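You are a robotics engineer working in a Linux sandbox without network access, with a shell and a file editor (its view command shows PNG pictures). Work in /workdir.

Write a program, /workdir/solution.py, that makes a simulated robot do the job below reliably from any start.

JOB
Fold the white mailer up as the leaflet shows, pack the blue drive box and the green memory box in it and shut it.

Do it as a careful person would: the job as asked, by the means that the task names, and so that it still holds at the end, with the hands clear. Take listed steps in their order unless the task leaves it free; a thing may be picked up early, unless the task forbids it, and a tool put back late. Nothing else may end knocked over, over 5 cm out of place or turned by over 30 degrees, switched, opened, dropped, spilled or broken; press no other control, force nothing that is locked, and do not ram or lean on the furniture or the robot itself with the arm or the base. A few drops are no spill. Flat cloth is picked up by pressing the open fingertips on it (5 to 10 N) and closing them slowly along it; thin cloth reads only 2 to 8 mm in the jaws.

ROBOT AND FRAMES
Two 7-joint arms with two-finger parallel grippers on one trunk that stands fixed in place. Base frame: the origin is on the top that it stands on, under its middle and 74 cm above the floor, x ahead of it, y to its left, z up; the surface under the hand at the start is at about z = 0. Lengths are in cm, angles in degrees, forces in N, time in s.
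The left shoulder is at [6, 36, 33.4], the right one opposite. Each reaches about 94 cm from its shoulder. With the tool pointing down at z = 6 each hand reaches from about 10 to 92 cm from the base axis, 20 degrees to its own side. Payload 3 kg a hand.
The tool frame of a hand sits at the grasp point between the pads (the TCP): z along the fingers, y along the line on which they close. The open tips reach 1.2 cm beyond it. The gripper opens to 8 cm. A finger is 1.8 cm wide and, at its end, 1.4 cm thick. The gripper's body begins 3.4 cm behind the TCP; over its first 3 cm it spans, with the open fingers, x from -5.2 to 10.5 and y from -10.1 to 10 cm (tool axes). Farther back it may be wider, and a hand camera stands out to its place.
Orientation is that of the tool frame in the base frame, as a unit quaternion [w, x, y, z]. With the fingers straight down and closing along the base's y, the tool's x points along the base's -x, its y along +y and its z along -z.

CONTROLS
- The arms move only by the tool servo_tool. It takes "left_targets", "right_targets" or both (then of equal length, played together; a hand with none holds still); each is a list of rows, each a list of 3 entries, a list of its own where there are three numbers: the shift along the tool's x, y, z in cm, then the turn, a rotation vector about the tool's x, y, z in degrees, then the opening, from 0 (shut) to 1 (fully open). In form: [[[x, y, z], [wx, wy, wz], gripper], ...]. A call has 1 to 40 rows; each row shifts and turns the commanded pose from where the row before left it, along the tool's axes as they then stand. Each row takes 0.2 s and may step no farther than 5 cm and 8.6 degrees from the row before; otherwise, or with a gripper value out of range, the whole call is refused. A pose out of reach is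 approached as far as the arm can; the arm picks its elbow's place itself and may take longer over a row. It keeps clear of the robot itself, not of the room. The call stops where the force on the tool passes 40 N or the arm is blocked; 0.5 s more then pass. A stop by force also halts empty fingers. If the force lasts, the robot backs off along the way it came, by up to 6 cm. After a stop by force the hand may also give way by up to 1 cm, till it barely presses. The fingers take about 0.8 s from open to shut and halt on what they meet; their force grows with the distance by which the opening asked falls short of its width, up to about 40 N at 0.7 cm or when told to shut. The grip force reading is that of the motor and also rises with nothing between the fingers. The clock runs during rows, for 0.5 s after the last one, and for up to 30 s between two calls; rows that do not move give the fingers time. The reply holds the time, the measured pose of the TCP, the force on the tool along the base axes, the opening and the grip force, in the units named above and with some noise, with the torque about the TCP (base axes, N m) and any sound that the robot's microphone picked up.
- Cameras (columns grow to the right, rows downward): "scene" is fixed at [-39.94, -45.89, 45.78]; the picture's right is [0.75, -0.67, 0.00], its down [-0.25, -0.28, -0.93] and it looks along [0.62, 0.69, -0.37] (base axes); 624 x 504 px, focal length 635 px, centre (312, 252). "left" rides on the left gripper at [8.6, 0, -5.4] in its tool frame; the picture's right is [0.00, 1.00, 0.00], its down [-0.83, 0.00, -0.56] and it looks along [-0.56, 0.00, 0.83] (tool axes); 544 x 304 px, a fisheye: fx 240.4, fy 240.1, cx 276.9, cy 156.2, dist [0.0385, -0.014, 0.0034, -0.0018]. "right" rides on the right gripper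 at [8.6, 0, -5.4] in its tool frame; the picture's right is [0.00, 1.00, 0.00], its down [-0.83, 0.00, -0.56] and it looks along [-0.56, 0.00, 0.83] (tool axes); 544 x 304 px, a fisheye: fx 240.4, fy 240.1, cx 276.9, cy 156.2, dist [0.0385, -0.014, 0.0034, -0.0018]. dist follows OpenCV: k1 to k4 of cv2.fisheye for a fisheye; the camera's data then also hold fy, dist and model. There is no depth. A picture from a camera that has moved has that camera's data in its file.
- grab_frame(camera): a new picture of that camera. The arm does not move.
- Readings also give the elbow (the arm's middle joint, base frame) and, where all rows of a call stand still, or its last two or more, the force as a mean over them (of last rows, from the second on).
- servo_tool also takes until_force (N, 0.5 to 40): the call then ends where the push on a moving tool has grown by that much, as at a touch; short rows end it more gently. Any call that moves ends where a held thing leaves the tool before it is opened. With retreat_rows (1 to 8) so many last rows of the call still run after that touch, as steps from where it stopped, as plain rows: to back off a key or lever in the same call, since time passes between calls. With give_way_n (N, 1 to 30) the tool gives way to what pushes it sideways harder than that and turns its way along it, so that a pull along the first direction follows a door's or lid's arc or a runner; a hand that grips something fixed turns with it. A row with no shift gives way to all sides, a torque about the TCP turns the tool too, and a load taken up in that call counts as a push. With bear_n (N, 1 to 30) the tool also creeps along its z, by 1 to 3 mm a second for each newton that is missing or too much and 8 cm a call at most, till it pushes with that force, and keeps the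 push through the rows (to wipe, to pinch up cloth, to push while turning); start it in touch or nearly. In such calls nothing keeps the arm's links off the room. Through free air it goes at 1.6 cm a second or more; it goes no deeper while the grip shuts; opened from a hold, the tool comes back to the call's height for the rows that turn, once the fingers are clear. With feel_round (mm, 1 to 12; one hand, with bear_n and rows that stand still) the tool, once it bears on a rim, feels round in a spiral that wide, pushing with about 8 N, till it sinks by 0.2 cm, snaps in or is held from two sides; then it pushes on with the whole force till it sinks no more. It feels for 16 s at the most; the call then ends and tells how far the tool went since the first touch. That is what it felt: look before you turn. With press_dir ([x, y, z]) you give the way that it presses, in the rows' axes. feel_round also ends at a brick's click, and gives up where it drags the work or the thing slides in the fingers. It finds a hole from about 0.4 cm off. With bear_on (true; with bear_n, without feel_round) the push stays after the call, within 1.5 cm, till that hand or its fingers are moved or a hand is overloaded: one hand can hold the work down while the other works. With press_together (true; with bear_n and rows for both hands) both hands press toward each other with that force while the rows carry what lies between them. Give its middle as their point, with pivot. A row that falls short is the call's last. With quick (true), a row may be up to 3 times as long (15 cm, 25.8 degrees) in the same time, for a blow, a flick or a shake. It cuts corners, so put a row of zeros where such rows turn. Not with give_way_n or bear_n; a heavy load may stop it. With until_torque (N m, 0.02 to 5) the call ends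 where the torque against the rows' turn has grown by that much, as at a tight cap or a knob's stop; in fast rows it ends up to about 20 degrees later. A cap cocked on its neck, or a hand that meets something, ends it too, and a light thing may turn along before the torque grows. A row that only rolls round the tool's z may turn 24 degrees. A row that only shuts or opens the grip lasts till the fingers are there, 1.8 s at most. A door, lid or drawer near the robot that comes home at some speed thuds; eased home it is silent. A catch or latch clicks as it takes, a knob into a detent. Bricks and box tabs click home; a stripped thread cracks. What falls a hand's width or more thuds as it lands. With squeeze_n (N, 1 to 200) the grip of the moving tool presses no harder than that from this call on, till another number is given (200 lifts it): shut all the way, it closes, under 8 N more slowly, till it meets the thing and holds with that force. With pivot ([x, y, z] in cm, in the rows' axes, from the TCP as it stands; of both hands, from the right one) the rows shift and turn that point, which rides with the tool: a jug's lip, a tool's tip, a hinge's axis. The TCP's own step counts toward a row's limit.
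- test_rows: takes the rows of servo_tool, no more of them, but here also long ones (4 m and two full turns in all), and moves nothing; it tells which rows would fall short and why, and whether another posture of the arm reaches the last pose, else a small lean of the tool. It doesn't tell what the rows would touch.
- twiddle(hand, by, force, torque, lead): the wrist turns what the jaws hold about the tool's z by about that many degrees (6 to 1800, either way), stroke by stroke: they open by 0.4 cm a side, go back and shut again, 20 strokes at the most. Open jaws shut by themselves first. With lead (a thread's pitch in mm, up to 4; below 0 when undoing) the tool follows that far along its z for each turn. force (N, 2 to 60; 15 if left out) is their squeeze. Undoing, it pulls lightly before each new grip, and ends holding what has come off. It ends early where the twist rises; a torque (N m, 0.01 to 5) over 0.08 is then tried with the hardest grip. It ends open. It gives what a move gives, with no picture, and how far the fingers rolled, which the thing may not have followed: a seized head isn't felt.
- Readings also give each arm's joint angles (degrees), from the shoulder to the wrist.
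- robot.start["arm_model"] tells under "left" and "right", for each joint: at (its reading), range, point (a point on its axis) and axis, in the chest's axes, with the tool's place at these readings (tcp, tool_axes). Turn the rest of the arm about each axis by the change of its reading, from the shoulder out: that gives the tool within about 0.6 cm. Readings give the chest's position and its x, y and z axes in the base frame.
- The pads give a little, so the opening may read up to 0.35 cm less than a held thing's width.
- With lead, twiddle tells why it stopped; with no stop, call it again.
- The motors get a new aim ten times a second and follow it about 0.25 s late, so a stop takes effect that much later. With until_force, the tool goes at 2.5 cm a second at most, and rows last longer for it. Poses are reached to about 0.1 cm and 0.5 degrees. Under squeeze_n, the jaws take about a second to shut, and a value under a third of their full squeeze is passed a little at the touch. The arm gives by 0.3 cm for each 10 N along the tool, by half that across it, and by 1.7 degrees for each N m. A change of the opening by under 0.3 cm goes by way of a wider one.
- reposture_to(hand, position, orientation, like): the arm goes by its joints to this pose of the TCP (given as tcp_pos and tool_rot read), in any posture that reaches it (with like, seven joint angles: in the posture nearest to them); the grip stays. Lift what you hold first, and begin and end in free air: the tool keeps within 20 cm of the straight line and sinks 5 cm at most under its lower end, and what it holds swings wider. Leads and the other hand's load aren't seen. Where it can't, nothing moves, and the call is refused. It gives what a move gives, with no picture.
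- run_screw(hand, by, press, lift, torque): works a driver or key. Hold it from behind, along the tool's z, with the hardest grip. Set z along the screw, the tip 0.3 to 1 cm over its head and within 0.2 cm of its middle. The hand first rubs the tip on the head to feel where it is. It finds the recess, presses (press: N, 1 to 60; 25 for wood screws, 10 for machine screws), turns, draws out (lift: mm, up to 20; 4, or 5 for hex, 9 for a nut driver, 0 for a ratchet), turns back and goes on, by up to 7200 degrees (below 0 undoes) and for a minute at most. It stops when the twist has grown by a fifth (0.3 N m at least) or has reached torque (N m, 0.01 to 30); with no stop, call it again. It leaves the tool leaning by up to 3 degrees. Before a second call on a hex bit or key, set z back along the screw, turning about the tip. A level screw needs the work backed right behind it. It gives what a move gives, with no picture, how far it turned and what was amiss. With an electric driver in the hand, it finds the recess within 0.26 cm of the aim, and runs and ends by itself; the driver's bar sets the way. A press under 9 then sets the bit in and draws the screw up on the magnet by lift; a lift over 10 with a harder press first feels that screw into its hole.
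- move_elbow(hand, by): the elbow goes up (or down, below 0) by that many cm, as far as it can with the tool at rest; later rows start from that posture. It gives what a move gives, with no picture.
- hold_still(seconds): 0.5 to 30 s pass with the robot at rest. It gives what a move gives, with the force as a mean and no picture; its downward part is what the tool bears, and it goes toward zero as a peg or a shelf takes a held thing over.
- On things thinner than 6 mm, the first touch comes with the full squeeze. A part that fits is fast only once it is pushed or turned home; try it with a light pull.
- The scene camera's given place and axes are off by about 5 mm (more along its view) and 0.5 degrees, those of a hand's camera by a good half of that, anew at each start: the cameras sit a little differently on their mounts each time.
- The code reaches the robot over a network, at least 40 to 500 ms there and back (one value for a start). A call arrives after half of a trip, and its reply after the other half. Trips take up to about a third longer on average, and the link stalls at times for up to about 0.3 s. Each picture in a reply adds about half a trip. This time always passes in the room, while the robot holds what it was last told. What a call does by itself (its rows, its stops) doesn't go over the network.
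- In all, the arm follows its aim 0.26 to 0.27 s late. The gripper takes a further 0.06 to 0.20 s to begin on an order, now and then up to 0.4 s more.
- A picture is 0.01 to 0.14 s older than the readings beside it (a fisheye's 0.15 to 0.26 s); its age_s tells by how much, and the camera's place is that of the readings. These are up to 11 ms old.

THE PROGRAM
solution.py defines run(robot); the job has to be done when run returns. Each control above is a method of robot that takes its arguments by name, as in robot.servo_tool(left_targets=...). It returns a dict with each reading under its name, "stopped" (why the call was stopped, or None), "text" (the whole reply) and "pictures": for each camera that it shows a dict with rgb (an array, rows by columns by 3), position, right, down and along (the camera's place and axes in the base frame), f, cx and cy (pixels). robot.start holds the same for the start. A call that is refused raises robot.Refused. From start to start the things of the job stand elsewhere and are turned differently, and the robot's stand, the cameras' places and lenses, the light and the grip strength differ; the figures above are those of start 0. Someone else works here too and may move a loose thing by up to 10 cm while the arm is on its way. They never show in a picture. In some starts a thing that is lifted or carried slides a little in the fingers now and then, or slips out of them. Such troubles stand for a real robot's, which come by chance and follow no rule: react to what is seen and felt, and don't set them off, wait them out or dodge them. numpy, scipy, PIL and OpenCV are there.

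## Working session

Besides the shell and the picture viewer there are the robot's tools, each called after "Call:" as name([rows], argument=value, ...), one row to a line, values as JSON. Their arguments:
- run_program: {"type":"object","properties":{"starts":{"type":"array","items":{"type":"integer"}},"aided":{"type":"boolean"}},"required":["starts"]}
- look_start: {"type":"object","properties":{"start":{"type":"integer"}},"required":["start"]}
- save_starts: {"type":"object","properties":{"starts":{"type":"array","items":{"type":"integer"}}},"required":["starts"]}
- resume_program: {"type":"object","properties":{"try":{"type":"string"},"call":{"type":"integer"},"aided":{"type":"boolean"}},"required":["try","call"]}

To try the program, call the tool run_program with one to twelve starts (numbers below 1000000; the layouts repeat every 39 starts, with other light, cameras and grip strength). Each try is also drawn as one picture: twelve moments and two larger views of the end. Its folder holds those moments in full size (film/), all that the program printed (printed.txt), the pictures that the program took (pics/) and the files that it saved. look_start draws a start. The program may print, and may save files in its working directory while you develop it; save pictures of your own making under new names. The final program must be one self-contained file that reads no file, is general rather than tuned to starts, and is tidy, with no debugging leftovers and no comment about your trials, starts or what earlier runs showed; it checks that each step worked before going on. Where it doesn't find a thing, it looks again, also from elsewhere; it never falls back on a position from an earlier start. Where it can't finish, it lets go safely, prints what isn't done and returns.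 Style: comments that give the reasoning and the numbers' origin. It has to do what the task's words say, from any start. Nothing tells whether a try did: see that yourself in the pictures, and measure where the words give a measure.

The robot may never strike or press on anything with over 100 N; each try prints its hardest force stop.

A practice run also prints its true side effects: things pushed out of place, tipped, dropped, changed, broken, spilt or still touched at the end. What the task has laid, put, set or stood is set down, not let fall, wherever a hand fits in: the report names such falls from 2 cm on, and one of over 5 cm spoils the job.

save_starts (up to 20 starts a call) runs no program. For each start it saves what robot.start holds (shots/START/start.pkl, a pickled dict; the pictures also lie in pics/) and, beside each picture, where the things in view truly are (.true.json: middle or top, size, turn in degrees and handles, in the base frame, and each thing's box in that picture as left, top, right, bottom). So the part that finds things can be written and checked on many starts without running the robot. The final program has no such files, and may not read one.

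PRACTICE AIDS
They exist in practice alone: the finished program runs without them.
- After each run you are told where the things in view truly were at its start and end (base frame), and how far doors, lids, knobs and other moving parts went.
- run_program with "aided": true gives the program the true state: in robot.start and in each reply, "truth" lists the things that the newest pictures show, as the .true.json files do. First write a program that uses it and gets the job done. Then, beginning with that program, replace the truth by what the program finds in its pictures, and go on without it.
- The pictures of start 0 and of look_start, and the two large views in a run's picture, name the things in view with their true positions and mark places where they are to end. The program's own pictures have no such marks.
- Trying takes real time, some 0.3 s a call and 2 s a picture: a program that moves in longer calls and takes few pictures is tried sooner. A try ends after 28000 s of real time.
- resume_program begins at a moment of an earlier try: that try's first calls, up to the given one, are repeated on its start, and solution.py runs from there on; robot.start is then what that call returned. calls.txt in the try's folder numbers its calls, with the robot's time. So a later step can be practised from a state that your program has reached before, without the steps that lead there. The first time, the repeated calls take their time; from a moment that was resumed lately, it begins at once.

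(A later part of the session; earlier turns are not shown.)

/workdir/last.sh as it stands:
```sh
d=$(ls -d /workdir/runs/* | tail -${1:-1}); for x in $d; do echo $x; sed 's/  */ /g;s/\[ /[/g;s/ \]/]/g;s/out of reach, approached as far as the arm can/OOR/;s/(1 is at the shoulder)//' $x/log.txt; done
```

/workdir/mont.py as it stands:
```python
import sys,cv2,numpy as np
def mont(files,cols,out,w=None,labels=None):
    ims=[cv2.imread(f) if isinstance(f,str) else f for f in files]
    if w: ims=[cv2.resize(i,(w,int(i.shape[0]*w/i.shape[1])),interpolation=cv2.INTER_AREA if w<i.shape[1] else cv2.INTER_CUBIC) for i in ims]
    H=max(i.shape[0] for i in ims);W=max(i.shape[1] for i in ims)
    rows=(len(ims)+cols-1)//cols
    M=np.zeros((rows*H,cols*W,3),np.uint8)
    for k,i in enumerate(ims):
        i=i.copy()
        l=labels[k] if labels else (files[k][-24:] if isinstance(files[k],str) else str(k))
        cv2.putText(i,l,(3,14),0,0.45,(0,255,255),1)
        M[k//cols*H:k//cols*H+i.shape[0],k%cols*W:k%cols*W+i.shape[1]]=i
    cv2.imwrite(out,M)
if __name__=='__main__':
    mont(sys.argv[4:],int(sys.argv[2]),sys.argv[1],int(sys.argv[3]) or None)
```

Call:
run_program(starts=[8,2,33,25,17,26], aided=true)

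```text
start 8: the program ran to its end; ended at 20 s after 17 calls; force stops 0; side effects: none; picture: runs/070_start8/film.png
truly, at the start (base frame, cm): white mailer middle [8.9, -17.5, 0.2], turned -74.0 degrees; blue drive box middle [20.0, 11.1, 0.8], turned -78.0 degrees; white mailer inside top [9.3, -17.3, 0.3], turned -74.0 degrees; green memory box middle [34.5, -42.1, 0.8], turned -82.0 degrees; mailer leaflet middle [48.9, -5.1, 13.3], turned -70.0 degrees; mug middle [63.0, -65.0, 4.8], turned -50.0 degrees; insulating tape middle [66.0, -51.0, 1.0], turned -90.0 degrees; white mailer right lid wing middle [27.5, -22.4, 0.2], turned to 0.0 degrees (shut 90.0, open 0.0); white mailer right inner wall middle [13.8, -35.1, 0.2], turned to 0.0 degrees (shut 90.0, open 0.0); white mailer right back ear middle [19.7, -25.7, 0.2], turned to 0.0 degrees (shut 90.0, open 0.0); white mailer right wall top middle [13.0, -32.0, 0.2], turned to 0.0 degrees (shut 90.0, open 0.0); white mailer tuck flap middle [32.3, -10.9, 0.2], turned to -0.0 degrees (shut 90.0, open 0.0); white mailer right outer wall middle [12.1, -28.8, 0.2], turned to -0.0 degrees (shut 90.0, open 0.0)
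truly, at the end (base frame, cm): white mailer middle [8.9, -17.5, 0.2], turned -74.0 degrees; blue drive box middle [20.0, 11.1, 0.8], turned -78.0 degrees; white mailer inside top [9.3, -17.3, 0.3], turned -74.0 degrees; green memory box middle [34.5, -42.1, 0.8], turned -82.0 degrees; white mailer right inner wall middle [13.8, -35.1, 0.2], turned to 0.0 degrees (shut 90.0, open 0.0); white mailer right wall top middle [13.0, -32.0, 0.2], turned to 0.0 degrees (shut 90.0, open 0.0); white mailer right back ear middle [19.7, -25.7, 0.2], turned to 0.0 degrees (shut 90.0, open 0.0); white mailer right lid wing middle [27.5, -22.4, 0.2], turned to 0.0 degrees (shut 90.0, open 0.0); white mailer right outer wall middle [12.1, -28.8, 0.2], turned to -0.0 degrees (shut 90.0, open 0.0); white mailer back wall middle [16.9, -15.2, 0.2], turned to -0.0 degrees (shut 90.0, open 0.0); white mailer lid middle [24.8, -13.0, 0.2], turned to -0.0 degrees (shut 90.0, open 0.0); white mailer tuck flap middle [32.3, -10.9, 0.2], turned to -0.0 degrees (shut 90.0, open 0.0); white mailer front wall middle [0.9, -19.7, 0.2], turned to 0.0 degrees (shut 90.0, open 0.0)
truly, parts that move: white mailer right lid wing turns from 90 (shut) to 0 (open) degrees: 0 at the start, 0 to 0 on the way, 0 at the end; white mailer right inner wall turns from 90 (shut) to 0 (open) degrees: 0 at the start, 0 to 0 on the way, 0 at the end; white mailer right back ear turns from 90 (shut) to 0 (open) degrees: 0 at the start, 0 to 0 on the way, 0 at the end; white mailer right wall top turns from 90 (shut) to 0 (open) degrees: 0 at the start, 0 to 0 on the way, 0 at the end; white mailer tuck flap turns from 90 (shut) to 0 (open) degrees: -0 at the start, -0 to -0 on the way, -0 at the end; white mailer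 right outer wall turns from 90 (shut) to 0 (open) degrees: -0 at the start, -0 to -0 on the way, -0 at the end; white mailer back wall turns from 90 (shut) to 0 (open) degrees: -0 at the start, -0 to -0 on the way, -0 at the end; white mailer lid turns from 90 (shut) to 0 (open) degrees: -0 at the start, -0 to -0 on the way, -0 at the end

start 2: the program ran to its end; ended at 26 s after 17 calls; force stops 0; side effects: none; picture: runs/070_start2/film.png
truly, at the start (base frame, cm): white mailer middle [8.0, 16.6, 0.2], turned -52.0 degrees; blue drive box middle [24.2, 47.7, 0.8], turned 112.0 degrees; white mailer inside top [8.3, 16.8, 0.3], turned -52.0 degrees; green memory box middle [16.5, -11.6, 0.8], turned 101.0 degrees; mailer leaflet middle [45.6, 26.5, 13.3], turned -76.0 degrees; insulating tape middle [61.0, -16.0, 1.0], turned -90.0 degrees; white mailer right lid wing middle [27.2, 19.0, 0.2], turned to 0.0 degrees (shut 90.0, open 0.0); mug middle [58.0, -30.0, 4.8], turned -50.0 degrees
truly, at the end (base frame, cm): white mailer middle [8.0, 16.6, 0.2], turned -52.0 degrees; blue drive box middle [24.2, 47.7, 0.8], turned 112.0 degrees; white mailer inside top [8.3, 16.8, 0.3], turned -52.0 degrees; green memory box middle [16.5, -11.6, 0.8], turned 101.0 degrees; white mailer tuck flap middle [27.3, 31.5, 0.2], turned to -0.0 degrees (shut 90.0, open 0.0); mailer leaflet middle [45.6, 26.5, 13.3], turned -76.0 degrees; white mailer left lid wing middle [15.1, 34.5, 0.2], turned to 0.0 degrees (shut 90.0, open 0.0); white mailer lid middle [21.1, 26.7, 0.2], turned to -0.0 degrees (shut 90.0, open 0.0); white mailer right lid wing middle [27.2, 19.0, 0.2], turned to 0.0 degrees (shut 90.0, open 0.0); white mailer left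 back ear middle [7.8, 30.2, 0.2], turned to 0.0 degrees (shut 90.0, open 0.0); white mailer back wall middle [14.6, 21.7, 0.2], turned to -0.0 degrees (shut 90.0, open 0.0); mug middle [58.0, -30.0, 4.8], turned -50.0 degrees; white mailer right back ear middle [21.2, 13.0, 0.2], turned to 0.0 degrees (shut 90.0, open 0.0); white mailer left outer wall middle [0.8, 25.9, 0.2], turned to -0.0 degrees (shut 90.0, open 0.0); white mailer left wall top middle [-1.2, 28.5, 0.2], turned to 0.0 degrees (shut 90.0, open 0.0); white mailer left inner wall middle [-3.2, 31.1, 0.2], turned to 0.0 degrees (shut 90.0, open 0.0)
truly, parts that move: white mailer right lid wing turns from 90 (shut) to 0 (open) degrees: 0 at the start, 0 to 0 on the way, 0 at the end; white mailer tuck flap turns from 90 (shut) to 0 (open) degrees: -0 at the start, -0 to -0 on the way, -0 at the end; white mailer left lid wing turns from 90 (shut) to 0 (open) degrees: 0 at the start, 0 to 0 on the way, 0 at the end; white mailer lid turns from 90 (shut) to 0 (open) degrees: -0 at the start, -0 to -0 on the way, -0 at the end; white mailer left back ear turns from 90 (shut) to 0 (open) degrees: 0 at the start, 0 to 0 on the way, 0 at the end; white mailer back wall turns from 90 (shut) to 0 (open) degrees: -0 at the start, -0 to -0 on the way, -0 at the end; white mailer right back ear turns from 90 (shut) to 0 (open) degrees: 0 at the start, 0 to 0 on the way, 0 at the end; white mailer left outer wall turns from 90 (shut) to 0 (open) degrees: -0 at the start, -0 to -0 on the way, -0 at the end

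start 33: the program ran to its end; ended at 22 s after 17 calls; force stops 0; side effects: none; picture: runs/070_start33/film.png
truly, at the start (base frame, cm): white mailer middle [20.1, 21.7, 0.2], turned 70.0 degrees; blue drive box middle [15.2, -12.5, 0.8], turned -164.0 degrees; white mailer inside top [19.7, 21.8, 0.3], turned 70.0 degrees; green memory box middle [24.4, 50.9, 0.8], turned -91.0 degrees; white mailer front wall middle [27.9, 18.9, 0.2], turned to 0.0 degrees (shut 90.0, open 0.0); white mailer right front ear middle [31.5, 29.1, 0.2], turned to -0.0 degrees (shut 90.0, open 0.0)
truly, at the end (base frame, cm): white mailer middle [20.1, 21.7, 0.2], turned 70.0 degrees; blue drive box middle [15.2, -12.5, 0.8], turned -164.0 degrees; white mailer inside top [19.7, 21.8, 0.3], turned 70.0 degrees; green memory box middle [24.4, 50.9, 0.8], turned -91.0 degrees; white mailer right inner wall middle [26.3, 38.9, 0.2], turned to 0.0 degrees (shut 90.0, open 0.0); white mailer right wall top middle [25.2, 35.9, 0.2], turned to 0.0 degrees (shut 90.0, open 0.0); white mailer right outer wall middle [24.1, 32.8, 0.2], turned to -0.0 degrees (shut 90.0, open 0.0); white mailer right front ear middle [31.5, 29.1, 0.2], turned to -0.0 degrees (shut 90.0, open 0.0); white mailer right back ear middle [16.1, 34.7, 0.2], turned to 0.0 degrees (shut 90.0, open 0.0); white mailer front wall middle [27.9, 18.9, 0.2], turned to 0.0 degrees (shut 90.0, open 0.0); white mailer back wall middle [12.2, 24.6, 0.2], turned to -0.0 degrees (shut 90.0, open 0.0); white mailer lid middle [4.5, 27.3, 0.2], turned to -0.0 degrees (shut 90.0, open 0.0); white mailer tuck flap middle [-2.8, 30.0, 0.2], turned to -0.0 degrees (shut 90.0, open 0.0); white mailer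 left front ear middle [24.1, 8.7, 0.2], turned to -0.0 degrees (shut 90.0, open 0.0); white mailer left outer wall middle [16.1, 10.6, 0.2], turned to -0.0 degrees (shut 90.0, open 0.0); white mailer left back ear middle [8.7, 14.3, 0.2], turned to 0.0 degrees (shut 90.0, open 0.0)
truly, parts that move: white mailer front wall turns from 90 (shut) to 0 (open) degrees: 0 at the start, 0 to 0 on the way, 0 at the end; white mailer right front ear turns from 90 (shut) to 0 (open) degrees: -0 at the start, -0 to -0 on the way, -0 at the end; white mailer right inner wall turns from 90 (shut) to 0 (open) degrees: 0 at the start, 0 to 0 on the way, 0 at the end; white mailer right wall top turns from 90 (shut) to 0 (open) degrees: 0 at the start, 0 to 0 on the way, 0 at the end; white mailer right outer wall turns from 90 (shut) to 0 (open) degrees: -0 at the start, -0 to -0 on the way, -0 at the end; white mailer right back ear turns from 90 (shut) to 0 (open) degrees: 0 at the start, 0 to 0 on the way, 0 at the end; white mailer back wall turns from 90 (shut) to 0 (open) degrees: -0 at the start, -0 to -0 on the way, -0 at the end; white mailer lid turns from 90 (shut) to 0 (open) degrees: -0 at the start, -0 to -0 on the way, -0 at the end

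start 25: the program ran to its end; ended at 28 s after 18 calls; force stops 0; side effects: none; picture: runs/070_start25/film.png
truly, at the start (base frame, cm): white mailer middle [17.7, 0.1, 0.2], turned 106.0 degrees; blue drive box middle [20.2, -30.4, 0.8], turned 145.0 degrees; white mailer inside top [17.3, 0.0, 0.3], turned 106.0 degrees; white mailer left front ear middle [28.5, -8.1, 0.2], turned to -0.0 degrees (shut 90.0, open 0.0); white mailer left inner wall middle [22.6, -17.5, 0.2], turned to 0.0 degrees (shut 90.0, open 0.0); white mailer left wall top middle [21.7, -14.4, 0.2], turned to 0.0 degrees (shut 90.0, open 0.0)
truly, at the end (base frame, cm): white mailer middle [17.7, 0.1, 0.2], turned 106.0 degrees; blue drive box middle [20.2, -30.4, 0.8], turned 145.0 degrees; white mailer inside top [17.3, 0.0, 0.3], turned 106.0 degrees; green memory box middle [18.2, 26.3, 0.8], turned 159.0 degrees; white mailer left inner wall middle [22.6, -17.5, 0.2], turned to 0.0 degrees (shut 90.0, open 0.0); white mailer left wall top middle [21.7, -14.4, 0.2], turned to 0.0 degrees (shut 90.0, open 0.0); white mailer right inner wall middle [12.7, 17.7, 0.2], turned to 0.0 degrees (shut 90.0, open 0.0); white mailer right front ear middle [22.6, 12.8, 0.2], turned to -0.0 degrees (shut 90.0, open 0.0); white mailer right wall top middle [13.6, 14.6, 0.2], turned to 0.0 degrees (shut 90.0, open 0.0); white mailer left outer wall middle [20.9, -11.2, 0.2], turned to -0.0 degrees (shut 90.0, open 0.0); white mailer left back ear middle [12.7, -12.6, 0.2], turned to 0.0 degrees (shut 90.0, open 0.0); white mailer right outer wall middle [14.5, 11.5, 0.2], turned to -0.0 degrees (shut 90.0, open 0.0); white mailer left front ear middle [28.5, -8.1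, 0.2], turned to -0.0 degrees (shut 90.0, open 0.0)
truly, parts that move: white mailer left front ear turns from 90 (shut) to 0 (open) degrees: -0 at the start, -0 to -0 on the way, -0 at the end; white mailer left inner wall turns from 90 (shut) to 0 (open) degrees: 0 at the start, 0 to 0 on the way, 0 at the end; white mailer left wall top turns from 90 (shut) to 0 (open) degrees: 0 at the start, 0 to 0 on the way, 0 at the end; white mailer right inner wall turns from 90 (shut) to 0 (open) degrees: 0 at the start, 0 to 0 on the way, 0 at the end; white mailer right front ear turns from 90 (shut) to 0 (open) degrees: -0 at the start, -0 to -0 on the way, -0 at the end; white mailer right wall top turns from 90 (shut) to 0 (open) degrees: 0 at the start, 0 to 0 on the way, 0 at the end; white mailer right outer wall turns from 90 (shut) to 0 (open) degrees: -0 at the start, -0 to -0 on the way, -0 at the end; white mailer left outer wall turns from 90 (shut) to 0 (open) degrees: -0 at the start, -0 to -0 on the way, -0 at the end

start 17: the program ran to its end; ended at 23 s after 18 calls; force stops 0; side effects: none; picture: runs/070_start17/film.png
truly, at the start (base frame, cm): white mailer middle [21.9, -21.2, 0.2], turned 51.0 degrees; blue drive box middle [22.5, -57.5, 0.8], turned -62.0 degrees; white mailer inside top [21.6, -21.0, 0.3], turned 51.0 degrees; green memory box middle [9.3, 19.6, 0.8], turned 156.0 degrees; white mailer right inner wall middle [33.4, -6.9, 0.2], turned to 0.0 degrees (shut 90.0, open 0.0); white mailer right wall top middle [31.4, -9.4, 0.2], turned to 0.0 degrees (shut 90.0, open 0.0); white mailer right front ear middle [35.1, -17.9, 0.2], turned to -0.0 degrees (shut 90.0, open 0.0); white mailer right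 outer wall middle [29.3, -12.0, 0.2], turned to -0.0 degrees (shut 90.0, open 0.0); white mailer right back ear middle [22.3, -7.6, 0.2], turned to 0.0 degrees (shut 90.0, open 0.0)
truly, at the end (base frame, cm): white mailer middle [21.9, -21.2, 0.2], turned 51.0 degrees; blue drive box middle [22.5, -57.5, 0.8], turned -62.0 degrees; white mailer inside top [21.6, -21.0, 0.3], turned 51.0 degrees; green memory box middle [9.3, 19.6, 0.8], turned 156.0 degrees; white mailer left front ear middle [21.6, -34.8, 0.2], turned to -0.0 degrees (shut 90.0, open 0.0); white mailer front wall middle [28.4, -26.4, 0.2], turned to 0.0 degrees (shut 90.0, open 0.0); white mailer left outer wall middle [14.6, -30.4, 0.2], turned to -0.0 degrees (shut 90.0, open 0.0); white mailer left wall top middle [12.5, -33.0, 0.2], turned to 0.0 degrees (shut 90.0, open 0.0); white mailer left inner wall middle [10.5, -35.5, 0.2], turned to 0.0 degrees (shut 90.0, open 0.0); white mailer right front ear middle [35.1, -17.9, 0.2], turned to -0.0 degrees (shut 90.0, open 0.0); white mailer left back ear middle [8.7, -24.6, 0.2], turned to 0.0 degrees (shut 90.0, open 0.0); white mailer back wall middle [15.4, -16.0, 0.2], turned to -0.0 degrees (shut 90.0, open 0.0); white mailer right outer wall middle [29.3, -12.0, 0.2], turned to -0.0 degrees (shut 90.0, open 0.0); white mailer right wall top middle [31.4, -9.4, 0.2], turned to 0.0 degrees (shut 90.0, open 0.0); white mailer left lid wing middle [2.8, -18.5, 0.2], turned to 0.0 degrees (shut 90.0, open 0.0); white mailer right back ear middle [22.3, -7.6, 0.2], turned to 0.0 degrees (shut 90.0, open 0.0)
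truly, parts that move: white mailer right inner wall turns from 90 (shut) to 0 (open) degrees: 0 at the start, 0 to 0 on the way, 0 at the end; white mailer right wall top turns from 90 (shut) to 0 (open) degrees: 0 at the start, 0 to 0 on the way, 0 at the end; white mailer right front ear turns from 90 (shut) to 0 (open) degrees: -0 at the start, -0 to -0 on the way, -0 at the end; white mailer right outer wall turns from 90 (shut) to 0 (open) degrees: -0 at the start, -0 to -0 on the way, -0 at the end; white mailer right back ear turns from 90 (shut) to 0 (open) degrees: 0 at the start, 0 to 0 on the way, 0 at the end; white mailer left front ear turns from 90 (shut) to 0 (open) degrees: -0 at the start, -0 to -0 on the way, -0 at the end; white mailer front wall turns from 90 (shut) to 0 (open) degrees: 0 at the start, 0 to 0 on the way, 0 at the end; white mailer left outer wall turns from 90 (shut) to 0 (open) degrees: -0 at the start, -0 to -0 on the way, -0 at the end

start 26: the program ran to its end; ended at 19 s after 17 calls; force stops 0; side effects: none; picture: runs/070_start26/film.png
truly, at the start (base frame, cm): white mailer middle [4.0, -18.9, 0.2], turned -77.0 degrees; blue drive box middle [12.4, 17.8, 0.8], turned 46.0 degrees; white mailer inside top [4.4, -18.9, 0.3], turned -77.0 degrees; green memory box middle [21.8, -35.9, 0.8], turned 129.0 degrees; mailer leaflet middle [51.1, -18.3, 13.3], turned -81.0 degrees; white mailer right lid wing middle [22.3, -24.9, 0.2], turned to 0.0 degrees (shut 90.0, open 0.0); white mailer right back ear middle [14.4, -27.8, 0.2], turned to 0.0 degrees (shut 90.0, open 0.0); white mailer right inner wall middle [8.0, -36.8, 0.2], turned to 0.0 degrees (shut 90.0, open 0.0); mug middle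 [58.0, -60.0, 4.8], turned -50.0 degrees; white mailer right outer wall middle [6.6, -30.5, 0.2], turned to -0.0 degrees (shut 90.0, open 0.0); insulating tape middle [61.0, -46.0, 1.0], turned -90.0 degrees; white mailer tuck flap middle [27.8, -13.6, 0.2], turned to -0.0 degrees (shut 90.0, open 0.0)
truly, at the end (base frame, cm): white mailer middle [4.0, -18.9, 0.2], turned -77.0 degrees; blue drive box middle [12.4, 17.8, 0.8], turned 46.0 degrees; white mailer inside top [4.4, -18.9, 0.3], turned -77.0 degrees; green memory box middle [21.8, -35.9, 0.8], turned 129.0 degrees; white mailer right lid wing middle [22.3, -24.9, 0.2], turned to 0.0 degrees (shut 90.0, open 0.0); white mailer right back ear middle [14.4, -27.8, 0.2], turned to 0.0 degrees (shut 90.0, open 0.0); white mailer right outer wall middle [6.6, -30.5, 0.2], turned to -0.0 degrees (shut 90.0, open 0.0); mailer leaflet middle [51.1, -18.3, 13.3], turned -81.0 degrees; white mailer lid middle [20.1, -15.3, 0.2], turned to -0.0 degrees (shut 90.0, open 0.0); white mailer tuck flap middle [27.8, -13.6, 0.2], turned to -0.0 degrees (shut 90.0, open 0.0); white mailer back wall middle [12.2, -17.1, 0.2], turned to -0.0 degrees (shut 90.0, open 0.0); mug middle [58.0, -60.0, 4.8], turned -50.0 degrees
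truly, parts that move: white mailer right lid wing turns from 90 (shut) to 0 (open) degrees: 0 at the start, 0 to 0 on the way, 0 at the end; white mailer right back ear turns from 90 (shut) to 0 (open) degrees: 0 at the start, 0 to 0 on the way, 0 at the end; white mailer right inner wall turns from 90 (shut) to 0 (open) degrees: 0 at the start, 0 to 0 on the way, 0 at the end; white mailer right outer wall turns from 90 (shut) to 0 (open) degrees: -0 at the start, -0 to -0 on the way, -0 at the end; white mailer tuck flap turns from 90 (shut) to 0 (open) degrees: -0 at the start, -0 to -0 on the way, -0 at the end; white mailer lid turns from 90 (shut) to 0 (open) degrees: -0 at the start, -0 to -0 on the way, -0 at the end; white mailer back wall turns from 90 (shut) to 0 (open) degrees: -0 at the start, -0 to -0 on the way, -0 at the end; white mailer left lid wing turns from 90 (shut) to 0 (open) degrees: 0 at the start, 0 to 0 on the way, 0 at the end
```

```bash
cd /workdir; sh last.sh 1; for d in $(ls -d runs/* | tail -6); do tail -1 $d/log.txt; grep -c -E "REF|posture|>>" $d/log.txt; done
```

```text
/workdir/runs/070_start8
left [-16.9 -30.8 6.6 156.9 -3.4 87.1 -11.] 3.0 1 0.0
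right [-16.9 -30.8 6.6 156.9 -3.4 87.1 -11.] 3.0 1 0.0
left [38. -31.6 3.4 158.6 23.4 81.1 31.] 2.9 1 0.0
left [48.3 4. 26.9 122.1 -9.8 87.6 -11.] 2.9 1 0.01
left [-16.9 -30.8 6.6 156.9 -3.4 87.1 -11.] 3.0 1 0.0
right [38. -31.6 3.4 158.6 23.4 81.1 31.] 2.9 1 0.0
right [48.3 4. 26.9 122.1 -9.8 87.6 -11.] 2.9 1 0.0
right [-16.9 -30.8 6.6 156.9 -3.4 87.1 -11.] 3.0 1 0.0
19.7 12.733455181121826 Tue Dec 22 15:27:51 2026
22.7 13.87051010131836 Tue Dec 22 15:27:53 2026
0
25.3 14.120816707611084 Tue Dec 22 15:27:51 2026
0
26.9 13.171796798706055 Tue Dec 22 15:28:05 2026
0
19.1 11.013297080993652 Tue Dec 22 15:28:06 2026
0
21.3 12.80636477470398 Tue Dec 22 15:27:52 2026
0
19.7 12.733455181121826 Tue Dec 22 15:27:51 2026
0
```

```bash
cd /workdir; python mont.py /tmp/m.png 3 480 $(for s in 8 33 25 26; do ls runs/070_start$s/pics/*.png | grep -v 000_ | sed -n '1p;3p;4p'; done)
```

```text
(no output)
```

View /tmp/m.png

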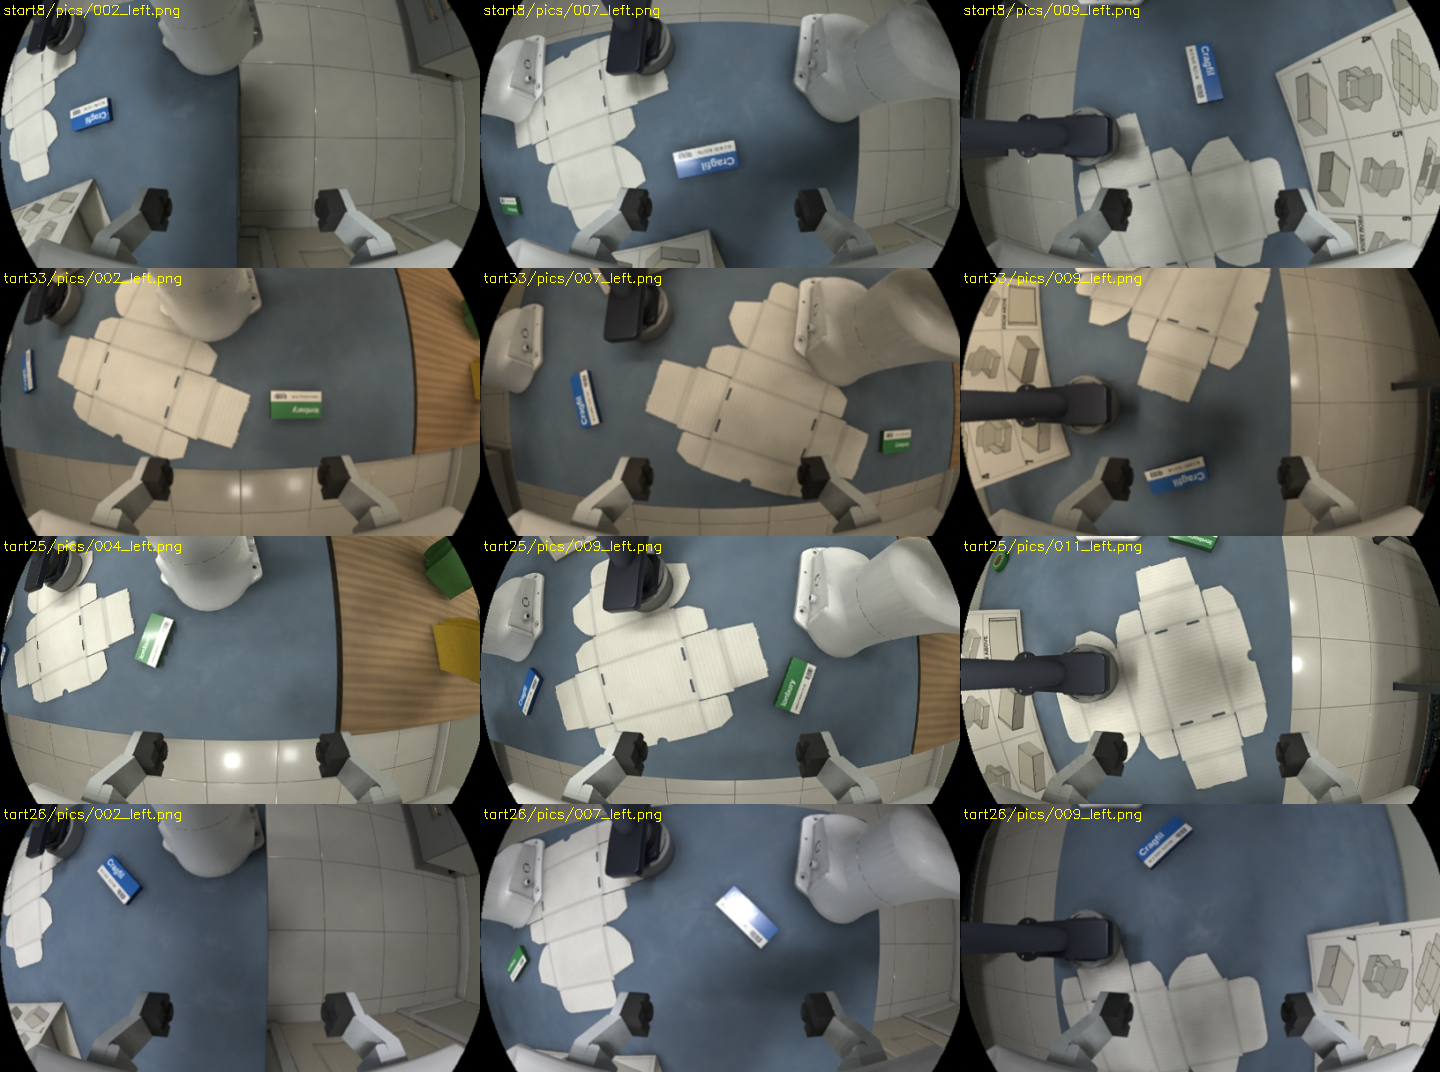

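```bash
cd /workdir; cat > t.py <<'E'
import cv2,numpy as np,glob
from mont import mont
ims=[]
F=['runs/070_start33/pics/007_left.png','runs/070_start25/pics/011_left.png','runs/070_start26/pics/007_left.png','runs/063_start10/pics/285_left.png']
for f in F:
    im=cv2.imread(f);L=np.log(im.astype(np.float32)+4);br=L[...,0]-L[...,2];g=L[...,1]-(L[...,0]+L[...,2])/2
    cm=lambda x:cv2.applyColorMap(np.clip(x*255,0,255).astype(np.uint8),cv2.COLORMAP_TURBO)
    ims+=[im,cm((br+.7)/1.4)]
mont(ims,2,'/tmp/m.png')
for s in(8,2,33,25,17,26):
  o=[]
  for h in('left','right'):
    for f in sorted(glob.glob(f'runs/070_start{s}/pics/*{h}.png'))[-4:-1]:
        im=cv2.GaussianBlur(cv2.imread(f),(0,0),1)[20:200,150:400];L=np.log(im.astype(np.float32)+4);br=(L[...,0]-L[...,2]).ravel()
        t=(np.percentile(br,5)+np.percentile(br,85))/2;o.append('%.2f/%.2f'%(np.median(br[br>t]),np.median(br[br<t])))
  print(s,*o)
E
python t.py
```

```text
8 0.27/-0.09 0.28/0.00 0.27/-0.05 0.32/0.01 0.31/-0.01 0.31/-0.01
2 0.10/-0.21 0.07/-0.22 0.08/-0.22 0.15/-0.52 0.16/-0.09 0.16/-0.15
33 0.05/-0.24 0.06/-0.24 0.06/-0.25 0.15/-0.20 0.15/-0.10 0.15/-0.17
25 0.21/-0.45 0.21/-0.09 0.21/-0.10 0.25/0.00 0.26/-0.06 0.25/-0.06
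17 0.22/-0.45 0.22/-0.03 0.22/-0.09 0.19/-0.12 0.17/-0.13 0.17/-0.13
26 0.29/-0.06 0.30/0.04 0.29/-0.03 0.37/0.09 0.37/0.05 0.37/0.05
```

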